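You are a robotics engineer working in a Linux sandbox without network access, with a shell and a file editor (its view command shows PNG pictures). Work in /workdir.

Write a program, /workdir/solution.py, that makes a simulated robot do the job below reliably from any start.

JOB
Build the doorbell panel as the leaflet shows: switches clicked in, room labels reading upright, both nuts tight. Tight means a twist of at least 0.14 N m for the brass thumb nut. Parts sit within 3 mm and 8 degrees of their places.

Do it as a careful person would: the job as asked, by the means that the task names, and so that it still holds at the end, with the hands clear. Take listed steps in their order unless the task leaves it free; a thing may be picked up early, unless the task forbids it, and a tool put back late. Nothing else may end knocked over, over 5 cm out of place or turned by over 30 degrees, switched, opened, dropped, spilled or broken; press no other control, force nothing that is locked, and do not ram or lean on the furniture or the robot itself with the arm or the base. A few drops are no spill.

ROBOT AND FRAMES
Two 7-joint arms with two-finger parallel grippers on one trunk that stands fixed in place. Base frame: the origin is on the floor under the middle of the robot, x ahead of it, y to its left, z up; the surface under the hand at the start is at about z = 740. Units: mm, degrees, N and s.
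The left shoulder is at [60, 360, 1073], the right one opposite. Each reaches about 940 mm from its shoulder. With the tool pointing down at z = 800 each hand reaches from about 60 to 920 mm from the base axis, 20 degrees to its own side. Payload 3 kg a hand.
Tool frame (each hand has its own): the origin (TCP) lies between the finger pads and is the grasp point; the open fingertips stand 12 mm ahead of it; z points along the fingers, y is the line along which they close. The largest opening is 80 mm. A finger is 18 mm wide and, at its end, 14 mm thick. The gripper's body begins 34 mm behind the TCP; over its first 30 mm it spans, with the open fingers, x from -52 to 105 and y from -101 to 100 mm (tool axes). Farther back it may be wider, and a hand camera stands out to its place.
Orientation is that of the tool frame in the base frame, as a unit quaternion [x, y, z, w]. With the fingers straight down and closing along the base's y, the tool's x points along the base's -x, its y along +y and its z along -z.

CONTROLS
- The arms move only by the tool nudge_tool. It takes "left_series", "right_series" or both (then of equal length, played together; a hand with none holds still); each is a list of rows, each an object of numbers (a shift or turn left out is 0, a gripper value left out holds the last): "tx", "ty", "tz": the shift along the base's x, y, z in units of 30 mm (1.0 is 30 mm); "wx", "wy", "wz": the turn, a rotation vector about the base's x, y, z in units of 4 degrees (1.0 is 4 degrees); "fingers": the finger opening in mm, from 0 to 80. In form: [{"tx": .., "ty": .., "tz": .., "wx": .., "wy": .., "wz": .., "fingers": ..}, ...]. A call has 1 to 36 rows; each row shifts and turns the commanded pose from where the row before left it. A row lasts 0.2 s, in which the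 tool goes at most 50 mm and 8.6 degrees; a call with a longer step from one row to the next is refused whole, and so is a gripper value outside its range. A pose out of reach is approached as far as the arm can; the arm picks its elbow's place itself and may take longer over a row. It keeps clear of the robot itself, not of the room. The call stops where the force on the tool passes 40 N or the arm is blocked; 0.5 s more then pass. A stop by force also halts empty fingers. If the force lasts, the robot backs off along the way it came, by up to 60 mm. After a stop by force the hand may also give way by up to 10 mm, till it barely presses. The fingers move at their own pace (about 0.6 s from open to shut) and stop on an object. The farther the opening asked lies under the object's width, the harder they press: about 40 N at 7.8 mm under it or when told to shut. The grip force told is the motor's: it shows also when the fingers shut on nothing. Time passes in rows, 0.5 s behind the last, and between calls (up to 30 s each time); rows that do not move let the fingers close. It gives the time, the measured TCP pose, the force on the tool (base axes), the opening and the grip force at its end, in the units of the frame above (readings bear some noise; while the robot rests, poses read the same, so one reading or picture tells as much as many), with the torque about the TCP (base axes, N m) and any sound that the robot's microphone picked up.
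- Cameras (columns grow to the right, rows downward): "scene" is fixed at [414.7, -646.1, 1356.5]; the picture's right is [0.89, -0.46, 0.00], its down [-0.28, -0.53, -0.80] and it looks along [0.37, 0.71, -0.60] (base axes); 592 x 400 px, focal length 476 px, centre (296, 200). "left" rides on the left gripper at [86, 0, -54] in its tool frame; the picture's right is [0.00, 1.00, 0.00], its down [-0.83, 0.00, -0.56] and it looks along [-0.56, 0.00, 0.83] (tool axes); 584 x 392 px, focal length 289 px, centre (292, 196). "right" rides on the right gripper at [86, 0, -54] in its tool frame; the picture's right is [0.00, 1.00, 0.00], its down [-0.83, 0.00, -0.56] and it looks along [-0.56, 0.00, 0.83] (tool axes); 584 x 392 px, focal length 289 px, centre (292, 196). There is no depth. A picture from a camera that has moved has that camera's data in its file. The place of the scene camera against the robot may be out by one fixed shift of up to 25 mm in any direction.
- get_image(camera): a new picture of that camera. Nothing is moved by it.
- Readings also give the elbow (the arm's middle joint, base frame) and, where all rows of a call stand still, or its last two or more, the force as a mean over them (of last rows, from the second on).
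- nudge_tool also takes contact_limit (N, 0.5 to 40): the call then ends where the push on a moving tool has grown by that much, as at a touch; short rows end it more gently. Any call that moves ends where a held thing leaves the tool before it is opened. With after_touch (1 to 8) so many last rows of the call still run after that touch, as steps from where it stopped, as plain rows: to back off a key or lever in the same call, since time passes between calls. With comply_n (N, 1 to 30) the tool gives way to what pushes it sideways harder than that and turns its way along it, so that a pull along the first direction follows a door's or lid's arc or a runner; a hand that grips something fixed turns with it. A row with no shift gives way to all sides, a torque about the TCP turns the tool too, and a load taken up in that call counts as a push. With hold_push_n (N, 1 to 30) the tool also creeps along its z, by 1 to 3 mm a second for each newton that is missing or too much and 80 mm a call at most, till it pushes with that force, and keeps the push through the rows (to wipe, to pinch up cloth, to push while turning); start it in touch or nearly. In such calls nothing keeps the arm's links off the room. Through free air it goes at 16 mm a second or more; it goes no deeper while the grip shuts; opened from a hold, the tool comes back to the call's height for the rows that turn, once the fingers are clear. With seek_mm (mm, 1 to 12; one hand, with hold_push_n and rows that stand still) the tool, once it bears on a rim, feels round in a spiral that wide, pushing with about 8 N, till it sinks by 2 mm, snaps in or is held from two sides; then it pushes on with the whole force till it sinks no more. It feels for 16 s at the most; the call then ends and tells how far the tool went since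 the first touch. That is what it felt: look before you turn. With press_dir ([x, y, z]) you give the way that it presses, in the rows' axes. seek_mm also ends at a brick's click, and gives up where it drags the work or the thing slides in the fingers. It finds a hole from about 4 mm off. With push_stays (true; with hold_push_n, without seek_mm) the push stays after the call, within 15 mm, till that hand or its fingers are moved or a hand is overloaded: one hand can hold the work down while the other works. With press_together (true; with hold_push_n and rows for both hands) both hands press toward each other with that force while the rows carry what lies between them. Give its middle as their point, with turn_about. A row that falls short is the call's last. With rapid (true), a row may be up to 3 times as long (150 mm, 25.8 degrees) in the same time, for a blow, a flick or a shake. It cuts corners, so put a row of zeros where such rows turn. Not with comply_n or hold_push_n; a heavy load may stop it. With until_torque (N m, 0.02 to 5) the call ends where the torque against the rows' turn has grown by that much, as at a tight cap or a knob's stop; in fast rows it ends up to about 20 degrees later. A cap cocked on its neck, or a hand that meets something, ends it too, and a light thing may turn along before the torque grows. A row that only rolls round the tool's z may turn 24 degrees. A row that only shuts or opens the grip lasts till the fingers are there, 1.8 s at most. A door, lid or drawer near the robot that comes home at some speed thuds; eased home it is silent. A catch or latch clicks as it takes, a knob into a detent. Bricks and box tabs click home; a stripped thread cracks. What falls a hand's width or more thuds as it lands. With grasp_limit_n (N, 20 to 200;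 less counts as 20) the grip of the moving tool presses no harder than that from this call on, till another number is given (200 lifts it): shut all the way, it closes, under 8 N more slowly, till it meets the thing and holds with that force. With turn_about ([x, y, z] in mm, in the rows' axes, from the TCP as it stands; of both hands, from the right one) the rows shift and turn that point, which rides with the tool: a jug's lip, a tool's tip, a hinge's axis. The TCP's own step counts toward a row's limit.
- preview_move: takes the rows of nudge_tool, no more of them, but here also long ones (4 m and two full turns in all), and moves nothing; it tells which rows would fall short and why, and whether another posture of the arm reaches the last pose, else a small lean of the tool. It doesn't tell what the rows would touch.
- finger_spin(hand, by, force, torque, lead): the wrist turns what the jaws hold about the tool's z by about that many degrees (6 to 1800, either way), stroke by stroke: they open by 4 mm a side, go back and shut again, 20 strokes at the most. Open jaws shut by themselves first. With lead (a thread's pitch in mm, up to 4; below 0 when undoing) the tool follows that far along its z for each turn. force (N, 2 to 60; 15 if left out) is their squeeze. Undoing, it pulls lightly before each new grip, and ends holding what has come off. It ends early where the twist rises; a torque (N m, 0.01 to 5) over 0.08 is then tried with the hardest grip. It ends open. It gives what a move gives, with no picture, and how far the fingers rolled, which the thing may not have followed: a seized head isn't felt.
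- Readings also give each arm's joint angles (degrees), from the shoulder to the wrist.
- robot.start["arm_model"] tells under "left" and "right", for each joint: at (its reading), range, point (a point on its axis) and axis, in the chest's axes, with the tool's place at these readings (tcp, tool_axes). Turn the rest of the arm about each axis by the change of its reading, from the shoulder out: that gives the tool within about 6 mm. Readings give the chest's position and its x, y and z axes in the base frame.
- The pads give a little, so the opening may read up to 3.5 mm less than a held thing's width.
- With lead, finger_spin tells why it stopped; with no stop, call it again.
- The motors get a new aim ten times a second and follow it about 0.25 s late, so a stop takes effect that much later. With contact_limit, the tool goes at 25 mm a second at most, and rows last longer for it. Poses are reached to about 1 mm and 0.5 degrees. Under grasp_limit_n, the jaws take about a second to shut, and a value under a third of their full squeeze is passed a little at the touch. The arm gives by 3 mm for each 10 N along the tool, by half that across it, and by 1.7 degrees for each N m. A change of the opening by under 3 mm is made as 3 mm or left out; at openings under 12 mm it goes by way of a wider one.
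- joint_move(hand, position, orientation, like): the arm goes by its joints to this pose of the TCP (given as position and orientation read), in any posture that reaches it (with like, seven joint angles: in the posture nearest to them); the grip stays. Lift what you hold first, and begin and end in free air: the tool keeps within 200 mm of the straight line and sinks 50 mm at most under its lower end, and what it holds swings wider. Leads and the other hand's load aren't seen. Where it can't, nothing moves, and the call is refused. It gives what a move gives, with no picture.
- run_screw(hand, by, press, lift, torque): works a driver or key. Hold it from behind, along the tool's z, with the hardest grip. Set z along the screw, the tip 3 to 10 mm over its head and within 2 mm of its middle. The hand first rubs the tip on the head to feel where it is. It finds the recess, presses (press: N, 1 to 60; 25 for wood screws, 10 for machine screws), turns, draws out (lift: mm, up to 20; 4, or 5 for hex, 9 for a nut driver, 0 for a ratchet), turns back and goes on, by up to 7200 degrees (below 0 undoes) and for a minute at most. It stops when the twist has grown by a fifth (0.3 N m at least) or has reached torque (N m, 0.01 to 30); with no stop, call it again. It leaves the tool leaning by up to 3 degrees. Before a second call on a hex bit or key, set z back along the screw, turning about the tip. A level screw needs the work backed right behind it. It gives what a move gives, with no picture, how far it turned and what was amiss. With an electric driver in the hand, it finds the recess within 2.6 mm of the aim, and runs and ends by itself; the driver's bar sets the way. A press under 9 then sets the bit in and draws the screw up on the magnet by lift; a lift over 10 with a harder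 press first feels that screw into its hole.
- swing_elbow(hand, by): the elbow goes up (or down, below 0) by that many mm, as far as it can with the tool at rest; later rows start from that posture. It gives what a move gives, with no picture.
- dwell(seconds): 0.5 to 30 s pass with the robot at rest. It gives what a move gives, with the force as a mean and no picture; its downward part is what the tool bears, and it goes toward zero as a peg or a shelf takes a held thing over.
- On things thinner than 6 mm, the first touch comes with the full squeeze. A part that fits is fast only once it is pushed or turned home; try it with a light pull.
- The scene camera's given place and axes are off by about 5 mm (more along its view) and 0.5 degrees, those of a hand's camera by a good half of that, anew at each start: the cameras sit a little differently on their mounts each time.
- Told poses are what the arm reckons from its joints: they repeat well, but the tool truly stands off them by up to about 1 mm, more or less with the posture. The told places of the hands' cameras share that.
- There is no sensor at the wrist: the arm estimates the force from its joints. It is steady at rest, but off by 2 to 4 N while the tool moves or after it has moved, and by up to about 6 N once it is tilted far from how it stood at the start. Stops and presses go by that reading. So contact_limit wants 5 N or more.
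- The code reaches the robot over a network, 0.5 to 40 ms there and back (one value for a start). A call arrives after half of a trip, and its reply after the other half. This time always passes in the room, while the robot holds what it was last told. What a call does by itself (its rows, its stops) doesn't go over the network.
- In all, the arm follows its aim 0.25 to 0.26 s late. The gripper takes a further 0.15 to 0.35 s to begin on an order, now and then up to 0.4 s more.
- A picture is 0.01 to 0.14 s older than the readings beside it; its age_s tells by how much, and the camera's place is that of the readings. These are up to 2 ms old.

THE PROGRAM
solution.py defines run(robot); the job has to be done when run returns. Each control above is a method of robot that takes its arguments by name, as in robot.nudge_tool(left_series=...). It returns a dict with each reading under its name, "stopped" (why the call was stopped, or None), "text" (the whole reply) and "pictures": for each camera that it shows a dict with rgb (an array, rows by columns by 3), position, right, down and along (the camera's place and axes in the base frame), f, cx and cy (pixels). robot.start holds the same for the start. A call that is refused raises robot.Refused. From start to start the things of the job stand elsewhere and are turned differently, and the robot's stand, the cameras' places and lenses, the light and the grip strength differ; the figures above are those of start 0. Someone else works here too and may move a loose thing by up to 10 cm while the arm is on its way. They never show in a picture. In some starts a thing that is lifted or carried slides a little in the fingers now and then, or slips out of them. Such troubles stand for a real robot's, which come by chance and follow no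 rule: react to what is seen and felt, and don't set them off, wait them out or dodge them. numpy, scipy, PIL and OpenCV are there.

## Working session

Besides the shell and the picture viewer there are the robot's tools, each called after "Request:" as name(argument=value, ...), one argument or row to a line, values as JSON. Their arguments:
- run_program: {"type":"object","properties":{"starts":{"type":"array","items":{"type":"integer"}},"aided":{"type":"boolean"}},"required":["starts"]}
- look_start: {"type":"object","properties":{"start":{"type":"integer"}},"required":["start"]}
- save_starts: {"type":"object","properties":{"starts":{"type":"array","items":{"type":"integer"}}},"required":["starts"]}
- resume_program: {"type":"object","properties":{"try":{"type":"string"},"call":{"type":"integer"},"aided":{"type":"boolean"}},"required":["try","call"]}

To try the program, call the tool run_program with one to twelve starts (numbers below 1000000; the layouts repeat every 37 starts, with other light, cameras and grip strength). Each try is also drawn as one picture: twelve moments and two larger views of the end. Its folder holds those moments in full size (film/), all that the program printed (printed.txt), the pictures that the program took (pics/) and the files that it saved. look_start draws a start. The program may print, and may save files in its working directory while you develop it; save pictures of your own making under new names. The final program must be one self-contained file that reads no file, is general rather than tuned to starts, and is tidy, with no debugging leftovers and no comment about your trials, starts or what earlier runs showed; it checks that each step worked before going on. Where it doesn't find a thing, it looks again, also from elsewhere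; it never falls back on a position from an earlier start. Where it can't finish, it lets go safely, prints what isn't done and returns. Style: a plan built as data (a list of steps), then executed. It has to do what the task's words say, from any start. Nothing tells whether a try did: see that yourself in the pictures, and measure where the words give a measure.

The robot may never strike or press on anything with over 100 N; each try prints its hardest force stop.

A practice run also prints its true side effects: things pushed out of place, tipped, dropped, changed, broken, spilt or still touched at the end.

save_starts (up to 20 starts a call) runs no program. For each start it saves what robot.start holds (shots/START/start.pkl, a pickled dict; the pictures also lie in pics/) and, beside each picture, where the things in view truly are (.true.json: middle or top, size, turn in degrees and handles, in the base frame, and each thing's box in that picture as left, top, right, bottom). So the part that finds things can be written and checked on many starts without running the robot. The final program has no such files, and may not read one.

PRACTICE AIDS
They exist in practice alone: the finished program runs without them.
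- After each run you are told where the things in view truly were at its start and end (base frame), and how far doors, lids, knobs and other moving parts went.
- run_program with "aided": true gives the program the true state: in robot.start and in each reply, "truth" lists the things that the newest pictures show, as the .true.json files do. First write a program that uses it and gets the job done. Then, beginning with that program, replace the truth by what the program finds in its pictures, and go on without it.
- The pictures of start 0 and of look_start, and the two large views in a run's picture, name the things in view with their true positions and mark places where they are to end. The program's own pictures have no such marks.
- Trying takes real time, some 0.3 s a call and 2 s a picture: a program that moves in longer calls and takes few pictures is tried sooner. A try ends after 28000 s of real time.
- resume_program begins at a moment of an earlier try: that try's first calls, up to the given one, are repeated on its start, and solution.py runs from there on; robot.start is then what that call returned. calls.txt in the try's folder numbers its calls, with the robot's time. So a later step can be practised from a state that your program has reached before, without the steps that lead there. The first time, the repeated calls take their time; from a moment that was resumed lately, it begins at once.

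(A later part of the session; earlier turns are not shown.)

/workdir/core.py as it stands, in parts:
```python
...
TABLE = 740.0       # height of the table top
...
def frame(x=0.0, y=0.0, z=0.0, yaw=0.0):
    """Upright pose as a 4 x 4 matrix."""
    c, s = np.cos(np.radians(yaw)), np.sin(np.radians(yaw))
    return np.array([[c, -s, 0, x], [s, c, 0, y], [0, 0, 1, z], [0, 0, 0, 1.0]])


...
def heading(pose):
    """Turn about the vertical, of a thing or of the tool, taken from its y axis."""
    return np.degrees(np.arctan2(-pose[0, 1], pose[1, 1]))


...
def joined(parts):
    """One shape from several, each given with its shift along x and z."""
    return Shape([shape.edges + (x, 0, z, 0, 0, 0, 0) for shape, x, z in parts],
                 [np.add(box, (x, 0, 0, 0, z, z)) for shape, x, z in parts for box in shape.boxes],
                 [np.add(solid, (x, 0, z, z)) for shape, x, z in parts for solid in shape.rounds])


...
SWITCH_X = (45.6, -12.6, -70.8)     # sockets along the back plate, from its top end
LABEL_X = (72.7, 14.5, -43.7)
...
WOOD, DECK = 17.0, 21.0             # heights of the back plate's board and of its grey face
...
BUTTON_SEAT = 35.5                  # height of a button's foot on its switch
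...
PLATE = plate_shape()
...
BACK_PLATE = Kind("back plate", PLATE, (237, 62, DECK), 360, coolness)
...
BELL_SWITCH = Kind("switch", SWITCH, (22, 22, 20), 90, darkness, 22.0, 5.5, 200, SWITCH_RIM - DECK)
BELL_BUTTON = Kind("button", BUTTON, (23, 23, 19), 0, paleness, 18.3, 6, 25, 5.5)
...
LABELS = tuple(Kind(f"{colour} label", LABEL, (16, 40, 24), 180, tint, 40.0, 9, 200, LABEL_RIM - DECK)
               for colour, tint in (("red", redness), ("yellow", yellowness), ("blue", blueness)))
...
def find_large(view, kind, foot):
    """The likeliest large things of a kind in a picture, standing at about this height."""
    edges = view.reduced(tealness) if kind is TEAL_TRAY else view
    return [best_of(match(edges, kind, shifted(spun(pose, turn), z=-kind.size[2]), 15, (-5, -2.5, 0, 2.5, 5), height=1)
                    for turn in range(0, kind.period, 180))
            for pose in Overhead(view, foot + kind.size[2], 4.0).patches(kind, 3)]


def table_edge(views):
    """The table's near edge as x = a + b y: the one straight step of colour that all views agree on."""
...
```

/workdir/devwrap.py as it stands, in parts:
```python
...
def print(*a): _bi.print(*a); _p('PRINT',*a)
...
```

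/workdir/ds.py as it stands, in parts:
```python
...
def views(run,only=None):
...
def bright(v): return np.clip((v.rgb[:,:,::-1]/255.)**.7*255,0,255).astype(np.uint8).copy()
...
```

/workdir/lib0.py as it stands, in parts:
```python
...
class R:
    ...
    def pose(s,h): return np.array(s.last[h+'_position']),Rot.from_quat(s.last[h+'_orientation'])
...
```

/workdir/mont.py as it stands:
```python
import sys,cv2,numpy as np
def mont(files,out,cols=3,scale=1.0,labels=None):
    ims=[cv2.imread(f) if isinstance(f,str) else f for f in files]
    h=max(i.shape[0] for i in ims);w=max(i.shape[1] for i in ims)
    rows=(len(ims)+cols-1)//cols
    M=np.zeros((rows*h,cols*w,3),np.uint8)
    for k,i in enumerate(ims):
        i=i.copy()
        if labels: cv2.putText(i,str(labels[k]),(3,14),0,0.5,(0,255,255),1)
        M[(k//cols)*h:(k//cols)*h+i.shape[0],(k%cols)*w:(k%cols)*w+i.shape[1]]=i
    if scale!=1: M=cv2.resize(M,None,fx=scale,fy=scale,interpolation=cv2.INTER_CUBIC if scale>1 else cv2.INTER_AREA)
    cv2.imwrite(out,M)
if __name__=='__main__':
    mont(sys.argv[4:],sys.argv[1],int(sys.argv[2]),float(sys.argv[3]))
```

Request:
resume_program(
  try="029_start376",
  call=179,
  aided=true,
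)

```text
start 376: the program ran to its end; ended at 373 s after 36 calls; force stops 0; side effects: none; picture: runs/030_start376/film.png
truly, at the start (base frame, mm): bell back plate middle [804.0, -40.0, 768.0], turned -86.0 degrees; bell button middle [778.0, 251.0, 753.0], turned -115.0 degrees; red room label middle [722.0, -209.0, 756.0], turned -76.0 degrees; bell button middle [745.0, 170.0, 753.0], turned 90.0 degrees; yellow room label middle [654.0, -226.0, 756.0], turned -76.0 degrees; bell button middle [745.0, 112.0, 753.0], turned 90.0 degrees; blue room label middle [790.0, -191.0, 756.0], turned -76.0 degrees; bell cover middle [743.0, -292.0, 756.0], turned -76.0 degrees; bell switch middle [746.0, 348.0, 750.0], turned 176.0 degrees; bell switch middle [670.0, 170.0, 754.0], turned -90.0 degrees; bell switch middle [670.0, 112.0, 754.0], turned -90.0 degrees; brass thumb nut middle [820.0, 210.0, 752.0], turned 90.0 degrees; brass thumb nut middle [820.0, 130.0, 752.0], turned 90.0 degrees; teal cover tray middle [734.0, -257.0, 746.0], turned -76.0 degrees; teal switch tray middle [745.0, 170.0, 746.0], turned -90.0 degrees
truly, at the end (base frame, mm): bell back plate middle [647.0, -44.0, 768.0], turned -85.0 degrees; bell button middle [577.0, -50.0, 785.0], turned -20.0 degrees; red room label middle [719.0, -38.0, 773.0], turned -86.0 degrees; bell button middle [634.0, -45.0, 785.0], turned 95.0 degrees; yellow room label middle [662.0, -43.0, 773.0], turned -85.0 degrees; bell button middle [692.0, -41.0, 785.0], turned 50.0 degrees; blue room label middle [604.0, -48.0, 773.0], turned -85.0 degrees; bell cover middle [654.0, -165.0, 762.0], turned 95.0 degrees; bell switch middle [577.0, -50.0, 771.0], turned -175.0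 degrees; bell switch middle [635.0, -45.0, 771.0], turned -85.0 degrees; bell switch middle [692.0, -40.0, 771.0], turned -175.0 degrees; brass thumb nut middle [820.0, 210.0, 752.0], turned 90.0 degrees; brass thumb nut middle [820.0, 130.0, 752.0], turned 90.0 degrees; teal switch tray middle [745.0, 170.0, 746.0], turned -90.0 degrees; teal cover tray middle [734.0, -257.0, 746.0], turned -76.0 degrees
10 [{'name': 'bell cover', 'centre': [654.0, -165.0, 762.0], 'size': [56.0, 230.0, 24.0], 'yaw': 95.0, 'tilt': 167, 'foot_top_z': [740.0, 784.0]}] (647.16 -43.39 740.00 4.76 0.00)
```

Request:
resume_program(
  try="029_start376",
  call=179,
  aided=true,
)

```text
start 376: the program ran to its end; ended at 375 s after 36 calls; force stops 0; side effects: none; picture: runs/031_start376/film.png
truly, at the start (base frame, mm): bell back plate middle [804.0, -40.0, 768.0], turned -86.0 degrees; bell button middle [778.0, 251.0, 753.0], turned -115.0 degrees; red room label middle [722.0, -209.0, 756.0], turned -76.0 degrees; bell button middle [745.0, 170.0, 753.0], turned 90.0 degrees; yellow room label middle [654.0, -226.0, 756.0], turned -76.0 degrees; bell button middle [745.0, 112.0, 753.0], turned 90.0 degrees; blue room label middle [790.0, -191.0, 756.0], turned -76.0 degrees; bell cover middle [743.0, -292.0, 756.0], turned -76.0 degrees; bell switch middle [746.0, 348.0, 750.0], turned 176.0 degrees; bell switch middle [670.0, 170.0, 754.0], turned -90.0 degrees; bell switch middle [670.0, 112.0, 754.0], turned -90.0 degrees; brass thumb nut middle [820.0, 210.0, 752.0], turned 90.0 degrees; brass thumb nut middle [820.0, 130.0, 752.0], turned 90.0 degrees; teal cover tray middle [734.0, -257.0, 746.0], turned -76.0 degrees; teal switch tray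 middle [745.0, 170.0, 746.0], turned -90.0 degrees
truly, at the end (base frame, mm): bell back plate middle [647.0, -44.0, 768.0], turned -85.0 degrees; bell button middle [577.0, -49.0, 785.0], turned -20.0 degrees; red room label middle [719.0, -38.0, 773.0], turned -86.0 degrees; bell button middle [634.0, -45.0, 785.0], turned 94.0 degrees; yellow room label middle [662.0, -43.0, 773.0], turned -86.0 degrees; bell button middle [692.0, -40.0, 785.0], turned 50.0 degrees; blue room label middle [604.0, -47.0, 773.0], turned -85.0 degrees; bell cover middle [659.0, -158.0, 761.0], turned 98.0 degrees; bell switch middle [577.0, -49.0, 771.0], turned -175.0 degrees; bell switch middle [635.0, -45.0, 771.0], turned -85.0 degrees; bell switch middle [693.0, -40.0, 771.0], turned -175.0 degrees; brass thumb nut middle [820.0, 210.0, 752.0], turned 90.0 degrees; brass thumb nut middle [820.0, 130.0, 752.0], turned 90.0 degrees; teal switch tray middle [745.0, 170.0, 746.0], turned -90.0 degrees; teal cover tray middle [734.0, -257.0, 746.0], turned -76.0 degrees
20 [{'name': 'bell cover', 'centre': [659.0, -158.0, 761.0], 'size': [56.0, 230.0, 24.0], 'yaw': 98.0, 'tilt': 167, 'foot_top_z': [740.0, 782.0]}] (647.34 -43.25 740.00 4.72 0.00)
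```

Request:
resume_program(
  try="029_start376",
  call=179,
  aided=true,
)

```text
start 376: the program ran to its end; ended at 371 s after 36 calls; force stops 0; side effects: none; picture: runs/032_start376/film.png
truly, at the start (base frame, mm): bell back plate middle [804.0, -40.0, 768.0], turned -86.0 degrees; bell button middle [778.0, 251.0, 753.0], turned -115.0 degrees; red room label middle [722.0, -209.0, 756.0], turned -76.0 degrees; bell button middle [745.0, 170.0, 753.0], turned 90.0 degrees; yellow room label middle [654.0, -226.0, 756.0], turned -76.0 degrees; bell button middle [745.0, 112.0, 753.0], turned 90.0 degrees; blue room label middle [790.0, -191.0, 756.0], turned -76.0 degrees; bell cover middle [743.0, -292.0, 756.0], turned -76.0 degrees; bell switch middle [746.0, 348.0, 750.0], turned 176.0 degrees; bell switch middle [670.0, 170.0, 754.0], turned -90.0 degrees; bell switch middle [670.0, 112.0, 754.0], turned -90.0 degrees; brass thumb nut middle [820.0, 210.0, 752.0], turned 90.0 degrees; brass thumb nut middle [820.0, 130.0, 752.0], turned 90.0 degrees; teal cover tray middle [734.0, -257.0, 746.0], turned -76.0 degrees; teal switch tray middle [745.0, 170.0, 746.0], turned -90.0 degrees
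truly, at the end (base frame, mm): bell back plate middle [647.0, -44.0, 768.0], turned -85.0 degrees; bell button middle [577.0, -50.0, 785.0], turned -21.0 degrees; red room label middle [719.0, -38.0, 773.0], turned -86.0 degrees; bell button middle [635.0, -45.0, 785.0], turned 95.0 degrees; yellow room label middle [661.0, -42.0, 773.0], turned -86.0 degrees; bell button middle [692.0, -40.0, 785.0], turned 49.0 degrees; blue room label middle [604.0, -47.0, 773.0], turned -85.0 degrees; bell cover middle [653.0, -119.0, 762.0], turned -85.0 degrees; bell switch middle [577.0, -49.0, 771.0], turned -176.0 degrees; bell switch middle [635.0, -45.0, 771.0], turned -85.0 degrees; bell switch middle [693.0, -40.0, 771.0], turned -175.0 degrees; brass thumb nut middle [820.0, 210.0, 752.0], turned 90.0 degrees; brass thumb nut middle [820.0, 130.0, 752.0], turned 90.0 degrees; teal switch tray middle [745.0, 170.0, 746.0], turned -90.0 degrees; teal cover tray middle [734.0, -257.0, 746.0], turned -76.0 degrees
30 [{'name': 'bell cover', 'centre': [653.0, -119.0, 762.0], 'size': [56.0, 230.0, 24.0], 'yaw': -85.0, 'tilt': 24, 'foot_top_z': [740.0, 785.0]}] (647.15 -43.39 740.00 4.68 0.00)
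```

Request:
resume_program(
  try="029_start376",
  call=179,
  aided=true,
)

```text
start 376: the program ran to its end; ended at 375 s after 36 calls; force stops 0; side effects: none; picture: runs/033_start376/film.png
truly, at the start (base frame, mm): bell back plate middle [804.0, -40.0, 768.0], turned -86.0 degrees; bell button middle [778.0, 251.0, 753.0], turned -115.0 degrees; red room label middle [722.0, -209.0, 756.0], turned -76.0 degrees; bell button middle [745.0, 170.0, 753.0], turned 90.0 degrees; yellow room label middle [654.0, -226.0, 756.0], turned -76.0 degrees; bell button middle [745.0, 112.0, 753.0], turned 90.0 degrees; blue room label middle [790.0, -191.0, 756.0], turned -76.0 degrees; bell cover middle [743.0, -292.0, 756.0], turned -76.0 degrees; bell switch middle [746.0, 348.0, 750.0], turned 176.0 degrees; bell switch middle [670.0, 170.0, 754.0], turned -90.0 degrees; bell switch middle [670.0, 112.0, 754.0], turned -90.0 degrees; brass thumb nut middle [820.0, 210.0, 752.0], turned 90.0 degrees; brass thumb nut middle [820.0, 130.0, 752.0], turned 90.0 degrees; teal cover tray middle [734.0, -257.0, 746.0], turned -76.0 degrees; teal switch tray middle [745.0, 170.0, 746.0], turned -90.0 degrees
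truly, at the end (base frame, mm): bell back plate middle [647.0, -44.0, 768.0], turned -85.0 degrees; bell button middle [577.0, -49.0, 785.0], turned -20.0 degrees; red room label middle [719.0, -38.0, 773.0], turned -86.0 degrees; bell button middle [634.0, -45.0, 785.0], turned 94.0 degrees; yellow room label middle [662.0, -43.0, 773.0], turned -85.0 degrees; bell button middle [692.0, -40.0, 785.0], turned 50.0 degrees; blue room label middle [604.0, -47.0, 773.0], turned -85.0 degrees; bell cover middle [653.0, -129.0, 758.0], turned -85.0 degrees; bell switch middle [577.0, -49.0, 771.0], turned -175.0 degrees; bell switch middle [635.0, -45.0, 771.0], turned -85.0 degrees; bell switch middle [693.0, -40.0, 771.0], turned -175.0 degrees; brass thumb nut middle [820.0, 210.0, 752.0], turned 90.0 degrees; brass thumb nut middle [820.0, 130.0, 752.0], turned 90.0 degrees; teal switch tray middle [745.0, 170.0, 746.0], turned -90.0 degrees; teal cover tray middle [734.0, -257.0, 746.0], turned -76.0 degrees
42 [{'name': 'bell cover', 'centre': [653.0, -129.0, 758.0], 'size': [56.0, 230.0, 24.0], 'yaw': -85.0, 'tilt': 13, 'foot_top_z': [740.0, 776.0]}] (647.32 -43.36 740.00 4.73 0.00)
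```

Request:
resume_program(
  try="029_start376",
  call=179,
  aided=true,
)

```text
start 376: the program ran to its end; ended at 372 s after 36 calls; force stops 0; side effects: none; picture: runs/034_start376/film.png
truly, at the start (base frame, mm): bell back plate middle [804.0, -40.0, 768.0], turned -86.0 degrees; bell button middle [778.0, 251.0, 753.0], turned -115.0 degrees; red room label middle [722.0, -209.0, 756.0], turned -76.0 degrees; bell button middle [745.0, 170.0, 753.0], turned 90.0 degrees; yellow room label middle [654.0, -226.0, 756.0], turned -76.0 degrees; bell button middle [745.0, 112.0, 753.0], turned 90.0 degrees; blue room label middle [790.0, -191.0, 756.0], turned -76.0 degrees; bell cover middle [743.0, -292.0, 756.0], turned -76.0 degrees; bell switch middle [746.0, 348.0, 750.0], turned 176.0 degrees; bell switch middle [670.0, 170.0, 754.0], turned -90.0 degrees; bell switch middle [670.0, 112.0, 754.0], turned -90.0 degrees; brass thumb nut middle [820.0, 210.0, 752.0], turned 90.0 degrees; brass thumb nut middle [820.0, 130.0, 752.0], turned 90.0 degrees; teal cover tray middle [734.0, -257.0, 746.0], turned -76.0 degrees; teal switch tray middle [745.0, 170.0, 746.0], turned -90.0 degrees
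truly, at the end (base frame, mm): bell back plate middle [647.0, -44.0, 768.0], turned -85.0 degrees; bell button middle [577.0, -49.0, 785.0], turned -20.0 degrees; red room label middle [719.0, -38.0, 773.0], turned -86.0 degrees; bell button middle [634.0, -45.0, 785.0], turned 94.0 degrees; yellow room label middle [662.0, -43.0, 773.0], turned -85.0 degrees; bell button middle [692.0, -40.0, 785.0], turned 50.0 degrees; blue room label middle [604.0, -47.0, 773.0], turned -85.0 degrees; bell cover middle [655.0, -132.0, 758.0], turned -83.0 degrees; bell switch middle [577.0, -49.0, 771.0], turned -175.0 degrees; bell switch middle [635.0, -45.0, 771.0], turned -85.0 degrees; bell switch middle [693.0, -40.0, 771.0], turned -175.0 degrees; brass thumb nut middle [820.0, 210.0, 752.0], turned 90.0 degrees; brass thumb nut middle [820.0, 130.0, 752.0], turned 90.0 degrees; teal switch tray middle [745.0, 170.0, 746.0], turned -90.0 degrees; teal cover tray middle [734.0, -257.0, 746.0], turned -76.0 degrees
55 [{'name': 'bell cover', 'centre': [655.0, -132.0, 758.0], 'size': [56.0, 230.0, 24.0], 'yaw': -83.0, 'tilt': 13, 'foot_top_z': [740.0, 776.0]}] (647.43 -43.40 740.00 4.71 0.00)
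```

Request:
resume_program(
  try="029_start393",
  call=171,
  aided=true,
)

```text
start 393: the program crashed; ended at 367 s after 28 calls; force stops 0; side effects: none; picture: runs/035_start393/film.png
truly, at the start (base frame, mm): bell back plate middle [731.0, 37.0, 768.0], turned 96.0 degrees; bell button middle [676.0, 404.0, 749.0], turned -134.0 degrees; red room label middle [703.0, -139.0, 756.0], turned -81.0 degrees; bell button middle [745.0, 270.0, 753.0], turned 90.0 degrees; yellow room label middle [634.0, -150.0, 756.0], turned -81.0 degrees; bell button middle [745.0, 212.0, 753.0], turned 90.0 degrees; blue room label middle [772.0, -129.0, 756.0], turned -81.0 degrees; bell cover middle [716.0, -224.0, 756.0], turned -81.0 degrees; bell switch middle [767.0, 441.0, 750.0], turned 148.0 degrees; bell switch middle [670.0, 270.0, 754.0], turned -90.0 degrees; bell switch middle [670.0, 212.0, 754.0], turned -90.0 degrees; brass thumb nut middle [820.0, 310.0, 752.0], turned 90.0 degrees; brass thumb nut middle [820.0, 230.0, 752.0], turned 90.0 degrees; teal cover tray middle [711.0, -189.0, 746.0], turned -81.0 degrees; teal switch tray middle [745.0, 270.0, 746.0], turned -90.0 degrees
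truly, at the end (base frame, mm): bell back plate middle [645.0, 27.0, 768.0], turned 96.0 degrees; bell button middle [714.0, 35.0, 785.0], turned 172.0 degrees; red room label middle [573.0, 20.0, 773.0], turned 96.0 degrees; bell button middle [657.0, 29.0, 785.0], turned 96.0 degrees; yellow room label middle [630.0, 26.0, 773.0], turned 96.0 degrees; bell button middle [599.0, 22.0, 785.0], turned 51.0 degrees; blue room label middle [688.0, 32.0, 773.0], turned 96.0 degrees; bell cover middle [716.0, -224.0, 756.0], turned -81.0 degrees; bell switch middle [715.0, 35.0, 771.0], turned -174.0 degrees; bell switch middle [657.0, 29.0, 771.0], turned -84.0 degrees; bell switch middle [599.0, 23.0, 771.0], turned -83.0 degrees; brass thumb nut middle [820.0, 310.0, 752.0], turned 90.0 degrees; brass thumb nut middle [820.0, 230.0, 752.0], turned 90.0 degrees; teal cover tray middle [711.0, -189.0, 746.0], turned -81.0 degrees; teal switch tray middle [745.0, 270.0, 746.0], turned -90.0 degrees
Traceback (most recent call last):
  File "solution.py", line 1767, in run
    try: _run(r)
         ~~~~^^^
  File "solution.py", line 1780, in _exp
    b.survey(); place=frame(0,0,DECK); b.fetch(BELL_COVER,place); h=b.load.hand
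    ~~~~~~~~^^
  File "solution.py", line 1710, in g
    try: r=f(*a,**k)
           ~^^^^^^^^
  File "solution.py", line 1272, in survey
    raise Setback("the back plate or the table's edge was not found")
<run_path>.Setback: the back plate or the table's edge was not found
```

Request:
resume_program(
  try="029_start393",
  call=171,
  aided=true,
)

```text
start 393: the program crashed; ended at 366 s after 28 calls; force stops 0; side effects: none; picture: runs/036_start393/film.png
truly, at the start (base frame, mm): bell back plate middle [731.0, 37.0, 768.0], turned 96.0 degrees; bell button middle [676.0, 404.0, 749.0], turned -134.0 degrees; red room label middle [703.0, -139.0, 756.0], turned -81.0 degrees; bell button middle [745.0, 270.0, 753.0], turned 90.0 degrees; yellow room label middle [634.0, -150.0, 756.0], turned -81.0 degrees; bell button middle [745.0, 212.0, 753.0], turned 90.0 degrees; blue room label middle [772.0, -129.0, 756.0], turned -81.0 degrees; bell cover middle [716.0, -224.0, 756.0], turned -81.0 degrees; bell switch middle [767.0, 441.0, 750.0], turned 148.0 degrees; bell switch middle [670.0, 270.0, 754.0], turned -90.0 degrees; bell switch middle [670.0, 212.0, 754.0], turned -90.0 degrees; brass thumb nut middle [820.0, 310.0, 752.0], turned 90.0 degrees; brass thumb nut middle [820.0, 230.0, 752.0], turned 90.0 degrees; teal cover tray middle [711.0, -189.0, 746.0], turned -81.0 degrees; teal switch tray middle [745.0, 270.0, 746.0], turned -90.0 degrees
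truly, at the end (base frame, mm): bell back plate middle [645.0, 27.0, 768.0], turned 96.0 degrees; bell button middle [714.0, 35.0, 785.0], turned 172.0 degrees; red room label middle [573.0, 20.0, 773.0], turned 96.0 degrees; bell button middle [657.0, 29.0, 785.0], turned 96.0 degrees; yellow room label middle [630.0, 26.0, 773.0], turned 96.0 degrees; bell button middle [599.0, 22.0, 785.0], turned 51.0 degrees; blue room label middle [688.0, 32.0, 773.0], turned 96.0 degrees; bell cover middle [716.0, -224.0, 756.0], turned -81.0 degrees; bell switch middle [715.0, 35.0, 771.0], turned -174.0 degrees; bell switch middle [657.0, 29.0, 771.0], turned -84.0 degrees; bell switch middle [599.0, 23.0, 771.0], turned -83.0 degrees; brass thumb nut middle [820.0, 310.0, 752.0], turned 90.0 degrees; brass thumb nut middle [820.0, 230.0, 752.0], turned 90.0 degrees; teal cover tray middle [711.0, -189.0, 746.0], turned -81.0 degrees; teal switch tray middle [745.0, 270.0, 746.0], turned -90.0 degrees
Traceback (most recent call last):
  File "solution.py", line 1767, in run
    try: _run(r)
         ~~~~^^^
  File "solution.py", line 1780, in _exp
    b.survey(); place=frame(0,0,DECK); b.fetch(BELL_COVER,place); h=b.load.hand
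    ~~~~~~~~^^
  File "solution.py", line 1710, in g
    try: r=f(*a,**k)
           ~^^^^^^^^
  File "solution.py", line 1272, in survey
    raise Setback("the back plate or the table's edge was not found")
<run_path>.Setback: the back plate or the table's edge was not found
```

Request:
resume_program(
  try="029_start393",
  call=171,
  aided=true,
)

```text
start 393: the program crashed; ended at 364 s after 28 calls; force stops 0; side effects: none; picture: runs/037_start393/film.png
truly, at the start (base frame, mm): bell back plate middle [731.0, 37.0, 768.0], turned 96.0 degrees; bell button middle [676.0, 404.0, 749.0], turned -134.0 degrees; red room label middle [703.0, -139.0, 756.0], turned -81.0 degrees; bell button middle [745.0, 270.0, 753.0], turned 90.0 degrees; yellow room label middle [634.0, -150.0, 756.0], turned -81.0 degrees; bell button middle [745.0, 212.0, 753.0], turned 90.0 degrees; blue room label middle [772.0, -129.0, 756.0], turned -81.0 degrees; bell cover middle [716.0, -224.0, 756.0], turned -81.0 degrees; bell switch middle [767.0, 441.0, 750.0], turned 148.0 degrees; bell switch middle [670.0, 270.0, 754.0], turned -90.0 degrees; bell switch middle [670.0, 212.0, 754.0], turned -90.0 degrees; brass thumb nut middle [820.0, 310.0, 752.0], turned 90.0 degrees; brass thumb nut middle [820.0, 230.0, 752.0], turned 90.0 degrees; teal cover tray middle [711.0, -189.0, 746.0], turned -81.0 degrees; teal switch tray middle [745.0, 270.0, 746.0], turned -90.0 degrees
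truly, at the end (base frame, mm): bell back plate middle [645.0, 27.0, 768.0], turned 96.0 degrees; bell button middle [714.0, 35.0, 785.0], turned 172.0 degrees; red room label middle [573.0, 20.0, 773.0], turned 96.0 degrees; bell button middle [657.0, 29.0, 785.0], turned 96.0 degrees; yellow room label middle [630.0, 26.0, 773.0], turned 96.0 degrees; bell button middle [599.0, 22.0, 785.0], turned 51.0 degrees; blue room label middle [688.0, 32.0, 773.0], turned 96.0 degrees; bell cover middle [716.0, -224.0, 756.0], turned -81.0 degrees; bell switch middle [715.0, 35.0, 771.0], turned -174.0 degrees; bell switch middle [657.0, 29.0, 771.0], turned -84.0 degrees; bell switch middle [599.0, 23.0, 771.0], turned -83.0 degrees; brass thumb nut middle [820.0, 310.0, 752.0], turned 90.0 degrees; brass thumb nut middle [820.0, 230.0, 752.0], turned 90.0 degrees; teal cover tray middle [711.0, -189.0, 746.0], turned -81.0 degrees; teal switch tray middle [745.0, 270.0, 746.0], turned -90.0 degrees
Traceback (most recent call last):
  File "solution.py", line 1767, in run
    try: _run(r)
         ~~~~^^^
  File "solution.py", line 1780, in _exp
    b.survey(); place=frame(0,0,DECK); b.fetch(BELL_COVER,place); h=b.load.hand
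    ~~~~~~~~^^
  File "solution.py", line 1710, in g
    try: r=f(*a,**k)
           ~^^^^^^^^
  File "solution.py", line 1272, in survey
    raise Setback("the back plate or the table's edge was not found")
<run_path>.Setback: the back plate or the table's edge was not found
```

Request:
resume_program(
  try="029_start393",
  call=171,
  aided=true,
)

```text
start 393: the program crashed; ended at 360 s after 28 calls; force stops 0; side effects: none; picture: runs/038_start393/film.png
truly, at the start (base frame, mm): bell back plate middle [731.0, 37.0, 768.0], turned 96.0 degrees; bell button middle [676.0, 404.0, 749.0], turned -134.0 degrees; red room label middle [703.0, -139.0, 756.0], turned -81.0 degrees; bell button middle [745.0, 270.0, 753.0], turned 90.0 degrees; yellow room label middle [634.0, -150.0, 756.0], turned -81.0 degrees; bell button middle [745.0, 212.0, 753.0], turned 90.0 degrees; blue room label middle [772.0, -129.0, 756.0], turned -81.0 degrees; bell cover middle [716.0, -224.0, 756.0], turned -81.0 degrees; bell switch middle [767.0, 441.0, 750.0], turned 148.0 degrees; bell switch middle [670.0, 270.0, 754.0], turned -90.0 degrees; bell switch middle [670.0, 212.0, 754.0], turned -90.0 degrees; brass thumb nut middle [820.0, 310.0, 752.0], turned 90.0 degrees; brass thumb nut middle [820.0, 230.0, 752.0], turned 90.0 degrees; teal cover tray middle [711.0, -189.0, 746.0], turned -81.0 degrees; teal switch tray middle [745.0, 270.0, 746.0], turned -90.0 degrees
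truly, at the end (base frame, mm): bell back plate middle [645.0, 27.0, 768.0], turned 96.0 degrees; bell button middle [714.0, 35.0, 785.0], turned 172.0 degrees; red room label middle [573.0, 20.0, 773.0], turned 96.0 degrees; bell button middle [657.0, 29.0, 785.0], turned 96.0 degrees; yellow room label middle [630.0, 26.0, 773.0], turned 96.0 degrees; bell button middle [599.0, 22.0, 785.0], turned 51.0 degrees; blue room label middle [688.0, 32.0, 773.0], turned 96.0 degrees; bell cover middle [716.0, -224.0, 756.0], turned -81.0 degrees; bell switch middle [715.0, 35.0, 771.0], turned -174.0 degrees; bell switch middle [657.0, 29.0, 771.0], turned -84.0 degrees; bell switch middle [599.0, 23.0, 771.0], turned -83.0 degrees; brass thumb nut middle [820.0, 310.0, 752.0], turned 90.0 degrees; brass thumb nut middle [820.0, 230.0, 752.0], turned 90.0 degrees; teal cover tray middle [711.0, -189.0, 746.0], turned -81.0 degrees; teal switch tray middle [745.0, 270.0, 746.0], turned -90.0 degrees
Traceback (most recent call last):
  File "solution.py", line 1767, in run
    try: _run(r)
         ~~~~^^^
  File "solution.py", line 1780, in _exp
    b.survey(); place=frame(0,0,DECK); b.fetch(BELL_COVER,place); h=b.load.hand
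    ~~~~~~~~^^
  File "solution.py", line 1710, in g
    try: r=f(*a,**k)
           ~^^^^^^^^
  File "solution.py", line 1272, in survey
    raise Setback("the back plate or the table's edge was not found")
<run_path>.Setback: the back plate or the table's edge was not found
```

```bash
cd /workdir && cat > t32.py <<'EOF'
from ds import *
import sys
ims=[]
for run in ('035_start393','030_start376','029_start35'):
  V=views(run); V=[x for x in V if x[2].tool[2,3]>990 and (run[:3]!='029' or 210<x[0]<230)]
  for i,s,v,t in V[:10]:
    p=[x for x in t if 'plate' in x['name']]
    f=find_large(v,BACK_PLATE,TABLE)
    print(run,i,s,p and (p[0]['centre'],p[0]['yaw']+90),[(np.round(x.pose[:2,3]).tolist(),round(heading(x.pose)),round(x.quality,2)) for x in f])
    if run[:3]=='035': ims.append(bright(v))
  print(table_edge([x[2] for x in V[2:4]]))
mont(ims[2:6],'v/a.png',2,1)
EOF
python3 t32.py
```

```text
035_start393 3 left ([645.0, 27.0, 768.0], 186.0) [([645.0, 27.0], -174, 0.22), ([702.0, 34.0], -174, 0.1), ([761.0, 38.0], -177, 0.05)]
035_start393 6 right ([645.0, 27.0, 768.0], 186.0) [([765.0, 42.0], -174, 0.04), ([740.0, 178.0], -180, 0.03), ([644.0, 28.0], -173, 0.2)]
035_start393 8 right ([645.0, 27.0, 768.0], 186.0) [([765.0, 42.0], -174, 0.04), ([739.0, 178.0], -180, 0.03), ([644.0, 29.0], -173, 0.21)]
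035_start393 10 right ([645.0, 27.0, 768.0], 186.0) [([765.0, 42.0], -173, 0.05), ([740.0, 178.0], -180, 0.03), ([644.0, 28.0], -173, 0.21)]
035_start393 13 left ([645.0, 27.0, 768.0], 186.0) [([645.0, 27.0], -174, 0.23), ([703.0, 34.0], -174, 0.1), ([761.0, 39.0], -174, 0.05)]
035_start393 15 left ([645.0, 27.0, 768.0], 186.0) [([645.0, 28.0], -174, 0.19), ([703.0, 34.0], -174, 0.07), ([768.0, 41.0], -174, 0.04)]
035_start393 18 right ([645.0, 27.0, 768.0], 186.0) [([759.0, 53.0], 15, 0.03), ([644.0, 28.0], -173, 0.15), ([709.0, 51.0], -173, 0.06)]
035_start393 20 right ([645.0, 27.0, 768.0], 186.0) [([644.0, 29.0], -173, 0.21), ([758.0, 43.0], -171, 0.04), ([702.0, 35.0], -173, 0.08)]
035_start393 23 left ([645.0, 27.0, 768.0], 186.0) [([645.0, 28.0], -174, 0.22), ([702.0, 34.0], -174, 0.11), ([760.0, 40.0], -174, 0.06)]
035_start393 25 left ([645.0, 27.0, 768.0], 186.0) [([645.0, 27.0], -174, 0.19), ([709.0, 35.0], -174, 0.08), ([767.0, 40.0], -175, 0.05)]
(np.float64(544.0), np.float64(0.010000000000000175))
030_start376 3 left ([647.0, -44.0, 768.0], 5.0) [([614.0, -48.0], -176, 0.13), ([531.0, -53.0], 5, 0.15), ([648.0, -45.0], 4, 0.16)]
030_start376 6 right ([647.0, -44.0, 768.0], 5.0) [([617.0, -46.0], 5, 0.13), ([560.0, -50.0], -175, 0.09), ([647.0, -43.0], 5, 0.27)]
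030_start376 8 right ([647.0, -44.0, 768.0], 5.0) [([617.0, -46.0], 5, 0.13), ([559.0, -50.0], 5, 0.09), ([647.0, -43.0], 5, 0.27)]
030_start376 10 right ([647.0, -44.0, 768.0], 5.0) [([616.0, -46.0], 5, 0.12), ([559.0, -50.0], 5, 0.09), ([647.0, -43.0], 5, 0.27)]
030_start376 13 left ([647.0, -44.0, 768.0], 5.0) [([585.0, -50.0], 4, 0.11), ([532.0, -53.0], 4, 0.16), ([648.0, -45.0], 4, 0.16)]
030_start376 33 right ([647.0, -44.0, 768.0], 5.0) [([559.0, -51.0], 5, 0.09), ([617.0, -46.0], 5, 0.12), ([647.0, -43.0], 5, 0.28)]
030_start376 36 left ([647.0, -44.0, 768.0], 5.0) [([584.0, -50.0], 5, 0.12), ([531.0, -54.0], 4, 0.16), ([648.0, -45.0], 4, 0.18)]
(np.float64(546.0), np.float64(0.010000000000000175))
029_start35 211 right ([658.0, -14.0, 768.0], 176.0) [([718.0, -16.0], 176, 0.09), ([660.0, -12.0], 176, 0.22), ([764.0, -20.0], -4, 0.05)]
029_start35 214 left ([658.0, -14.0, 768.0], 176.0) [([656.0, -16.0], 176, 0.18), ([779.0, -23.0], 176, 0.04), ([718.0, -19.0], 176, 0.07)]
029_start35 216 left ([658.0, -14.0, 768.0], 176.0) [([656.0, -15.0], 176, 0.16), ([720.0, -19.0], 176, 0.07), ([777.0, -41.0], 172, 0.04)]
029_start35 219 right ([658.0, -14.0, 768.0], 176.0) [([659.0, -13.0], 176, 0.17), ([715.0, -16.0], -4, 0.07), ([731.0, 133.0], 180, 0.02)]
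029_start35 221 right ([658.0, -14.0, 768.0], 176.0) [([748.0, 129.0], 180, 0.03), ([776.0, -20.0], 176, 0.06), ([660.0, -12.0], 176, 0.26)]
029_start35 224 left ([658.0, -14.0, 768.0], 176.0) [([656.0, -15.0], 176, 0.17), ([706.0, -19.0], -2, 0.05), ([762.0, -23.0], -4, 0.03)]
029_start35 226 left ([658.0, -14.0, 768.0], 176.0) [([656.0, -15.0], 176, 0.18), ([722.0, -19.0], 176, 0.08), ([781.0, -24.0], 176, 0.04)]
029_start35 229 right ([658.0, -14.0, 768.0], 176.0) [([660.0, -13.0], -4, 0.12), ([728.0, -18.0], 175, 0.08), ([643.0, 234.0], -91, 0.02)]
(np.float64(544.0), np.float64(1.6653345369377348e-16))
```

View /workdir/v/a.png

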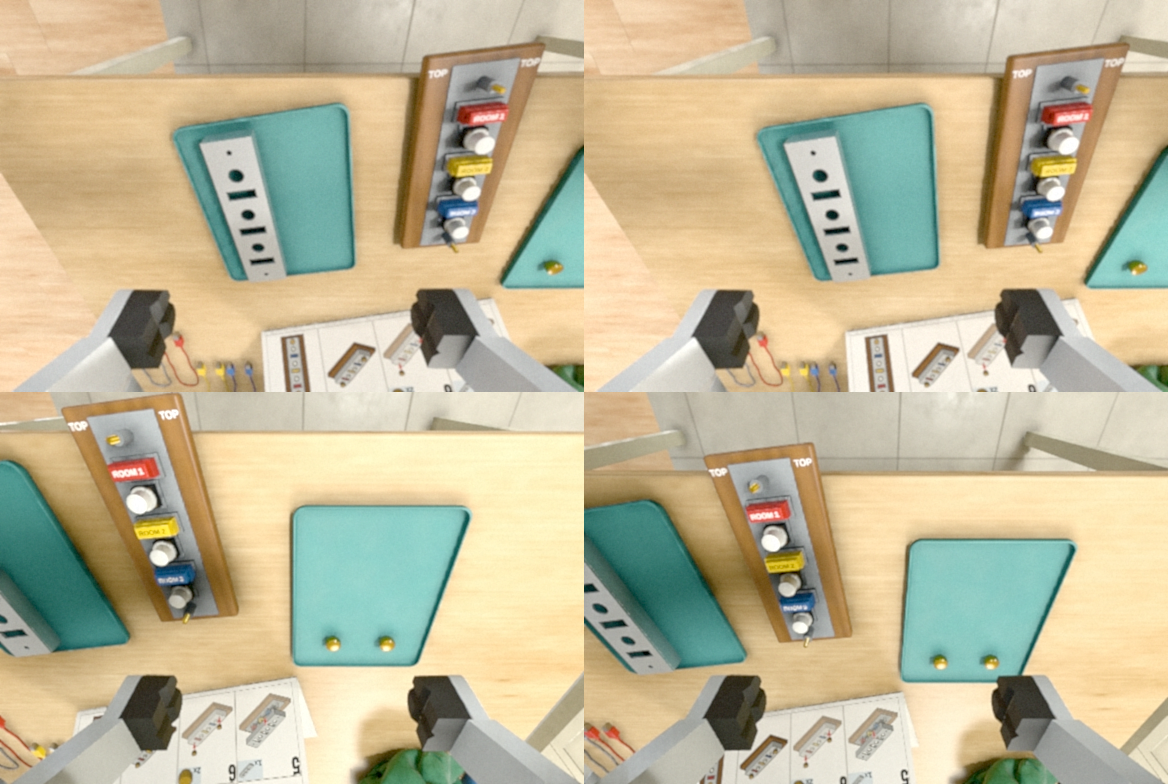

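```bash
cd /workdir && cat > t33.py <<'EOF'
from ds import *
import sys
M=[(BELL_SWITCH,frame(x,0,DECK)) for x in SWITCH_X]+[(k,frame(x,0,DECK)) for k,x in zip(LABELS,LABEL_X)]+[(BELL_BUTTON,frame(x,0,BUTTON_SEAT)) for x in SWITCH_X]
K=replace(BACK_PLATE,shape=joined([(PLATE,0,0)]+[(k.shape,p[0,3],p[2,3]) for k,p in M]))
for run in ('035_start393','030_start376','029_start35'):
  V=views(run); V=[x for x in V if x[2].tool[2,3]>990 and (run[:3]!='029' or 210<x[0]<230)]
  for i,s,v,t in V[:10]:
    p=[x for x in t if 'plate' in x['name']]
    f=find_large(v,K,TABLE)
    print(run,i,s,p and (p[0]['centre'],p[0]['yaw']+90),[(np.round(x.pose[:2,3]).tolist(),round(heading(x.pose)),round(x.quality,2)) for x in f])
ims=[]
for r in range(30,35):
    V=views(f'0{r}_start376'); ims+=[bright(v) for i,s,v,t in V[-5:-2]]
mont(ims,'v/a.png',3,.8)
EOF
python3 t33.py
```

```text
035_start393 3 left ([645.0, 27.0, 768.0], 186.0) [([645.0, 27.0], -174, 0.52), ([702.0, 34.0], -174, 0.3), ([760.0, 40.0], -174, 0.11)]
035_start393 6 right ([645.0, 27.0, 768.0], 186.0) [([759.0, 42.0], -173, 0.12), ([739.0, 192.0], 0, 0.05), ([644.0, 29.0], -174, 0.54)]
035_start393 8 right ([645.0, 27.0, 768.0], 186.0) [([759.0, 42.0], -173, 0.12), ([739.0, 192.0], 0, 0.05), ([644.0, 29.0], -173, 0.54)]
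035_start393 10 right ([645.0, 27.0, 768.0], 186.0) [([759.0, 42.0], -173, 0.12), ([739.0, 192.0], 0, 0.06), ([644.0, 29.0], -173, 0.53)]
035_start393 13 left ([645.0, 27.0, 768.0], 186.0) [([645.0, 27.0], -174, 0.53), ([702.0, 34.0], -174, 0.28), ([760.0, 40.0], -174, 0.11)]
035_start393 15 left ([645.0, 27.0, 768.0], 186.0) [([645.0, 28.0], -174, 0.51), ([702.0, 34.0], -174, 0.27), ([760.0, 40.0], -174, 0.11)]
035_start393 18 right ([645.0, 27.0, 768.0], 186.0) [([759.0, 44.0], -170, 0.13), ([644.0, 29.0], -173, 0.5), ([701.0, 35.0], -174, 0.25)]
035_start393 20 right ([645.0, 27.0, 768.0], 186.0) [([644.0, 29.0], -173, 0.53), ([758.0, 44.0], -171, 0.09), ([701.0, 35.0], -173, 0.26)]
035_start393 23 left ([645.0, 27.0, 768.0], 186.0) [([645.0, 27.0], -174, 0.51), ([702.0, 34.0], -174, 0.29), ([760.0, 40.0], -174, 0.13)]
035_start393 25 left ([645.0, 27.0, 768.0], 186.0) [([644.0, 28.0], -174, 0.56), ([702.0, 34.0], -174, 0.29), ([761.0, 41.0], -173, 0.11)]
030_start376 3 left ([647.0, -44.0, 768.0], 5.0) [([589.0, -49.0], 4, 0.34), ([531.0, -54.0], 5, 0.27), ([647.0, -45.0], 4, 0.51)]
030_start376 6 right ([647.0, -44.0, 768.0], 5.0) [([589.0, -48.0], 5, 0.32), ([564.0, -50.0], -175, 0.21), ([647.0, -43.0], 5, 0.67)]
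030_start376 8 right ([647.0, -44.0, 768.0], 5.0) [([589.0, -48.0], 5, 0.32), ([564.0, -50.0], -175, 0.21), ([647.0, -43.0], 5, 0.66)]
030_start376 10 right ([647.0, -44.0, 768.0], 5.0) [([589.0, -48.0], 4, 0.32), ([564.0, -50.0], -175, 0.21), ([647.0, -43.0], 5, 0.67)]
030_start376 13 left ([647.0, -44.0, 768.0], 5.0) [([589.0, -49.0], 4, 0.34), ([531.0, -53.0], 5, 0.27), ([648.0, -45.0], 4, 0.52)]
030_start376 33 right ([647.0, -44.0, 768.0], 5.0) [([564.0, -50.0], -175, 0.21), ([589.0, -48.0], 5, 0.32), ([647.0, -44.0], 5, 0.66)]
030_start376 36 left ([647.0, -44.0, 768.0], 5.0) [([589.0, -49.0], 4, 0.35), ([531.0, -54.0], 5, 0.28), ([648.0, -45.0], 5, 0.51)]
029_start35 211 right ([658.0, -14.0, 768.0], 176.0) [([718.0, -17.0], 176, 0.32), ([660.0, -13.0], 176, 0.61), ([775.0, -8.0], 7, 0.08)]
029_start35 214 left ([658.0, -14.0, 768.0], 176.0) [([656.0, -15.0], 176, 0.46), ([772.0, -23.0], 176, 0.11), ([714.0, -19.0], 176, 0.23)]
029_start35 216 left ([658.0, -14.0, 768.0], 176.0) [([657.0, -15.0], 176, 0.47), ([714.0, -19.0], 176, 0.24), ([771.0, -27.0], 170, 0.12)]
029_start35 219 right ([658.0, -14.0, 768.0], 176.0) [([660.0, -13.0], 176, 0.57), ([717.0, -17.0], 176, 0.32), ([737.0, 145.0], 4, 0.02)]
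029_start35 221 right ([658.0, -14.0, 768.0], 176.0) [([773.0, 143.0], 0, 0.05), ([776.0, -20.0], 176, 0.14), ([660.0, -12.0], 176, 0.61)]
029_start35 224 left ([658.0, -14.0, 768.0], 176.0) [([656.0, -15.0], 176, 0.45), ([714.0, -19.0], 176, 0.23), ([772.0, -24.0], 175, 0.09)]
029_start35 226 left ([658.0, -14.0, 768.0], 176.0) [([656.0, -15.0], 176, 0.52), ([714.0, -19.0], 176, 0.29), ([772.0, -23.0], 176, 0.11)]
029_start35 229 right ([658.0, -14.0, 768.0], 176.0) [([659.0, -13.0], 176, 0.54), ([717.0, -18.0], 176, 0.29), ([631.0, 247.0], 74, 0.02)]
```

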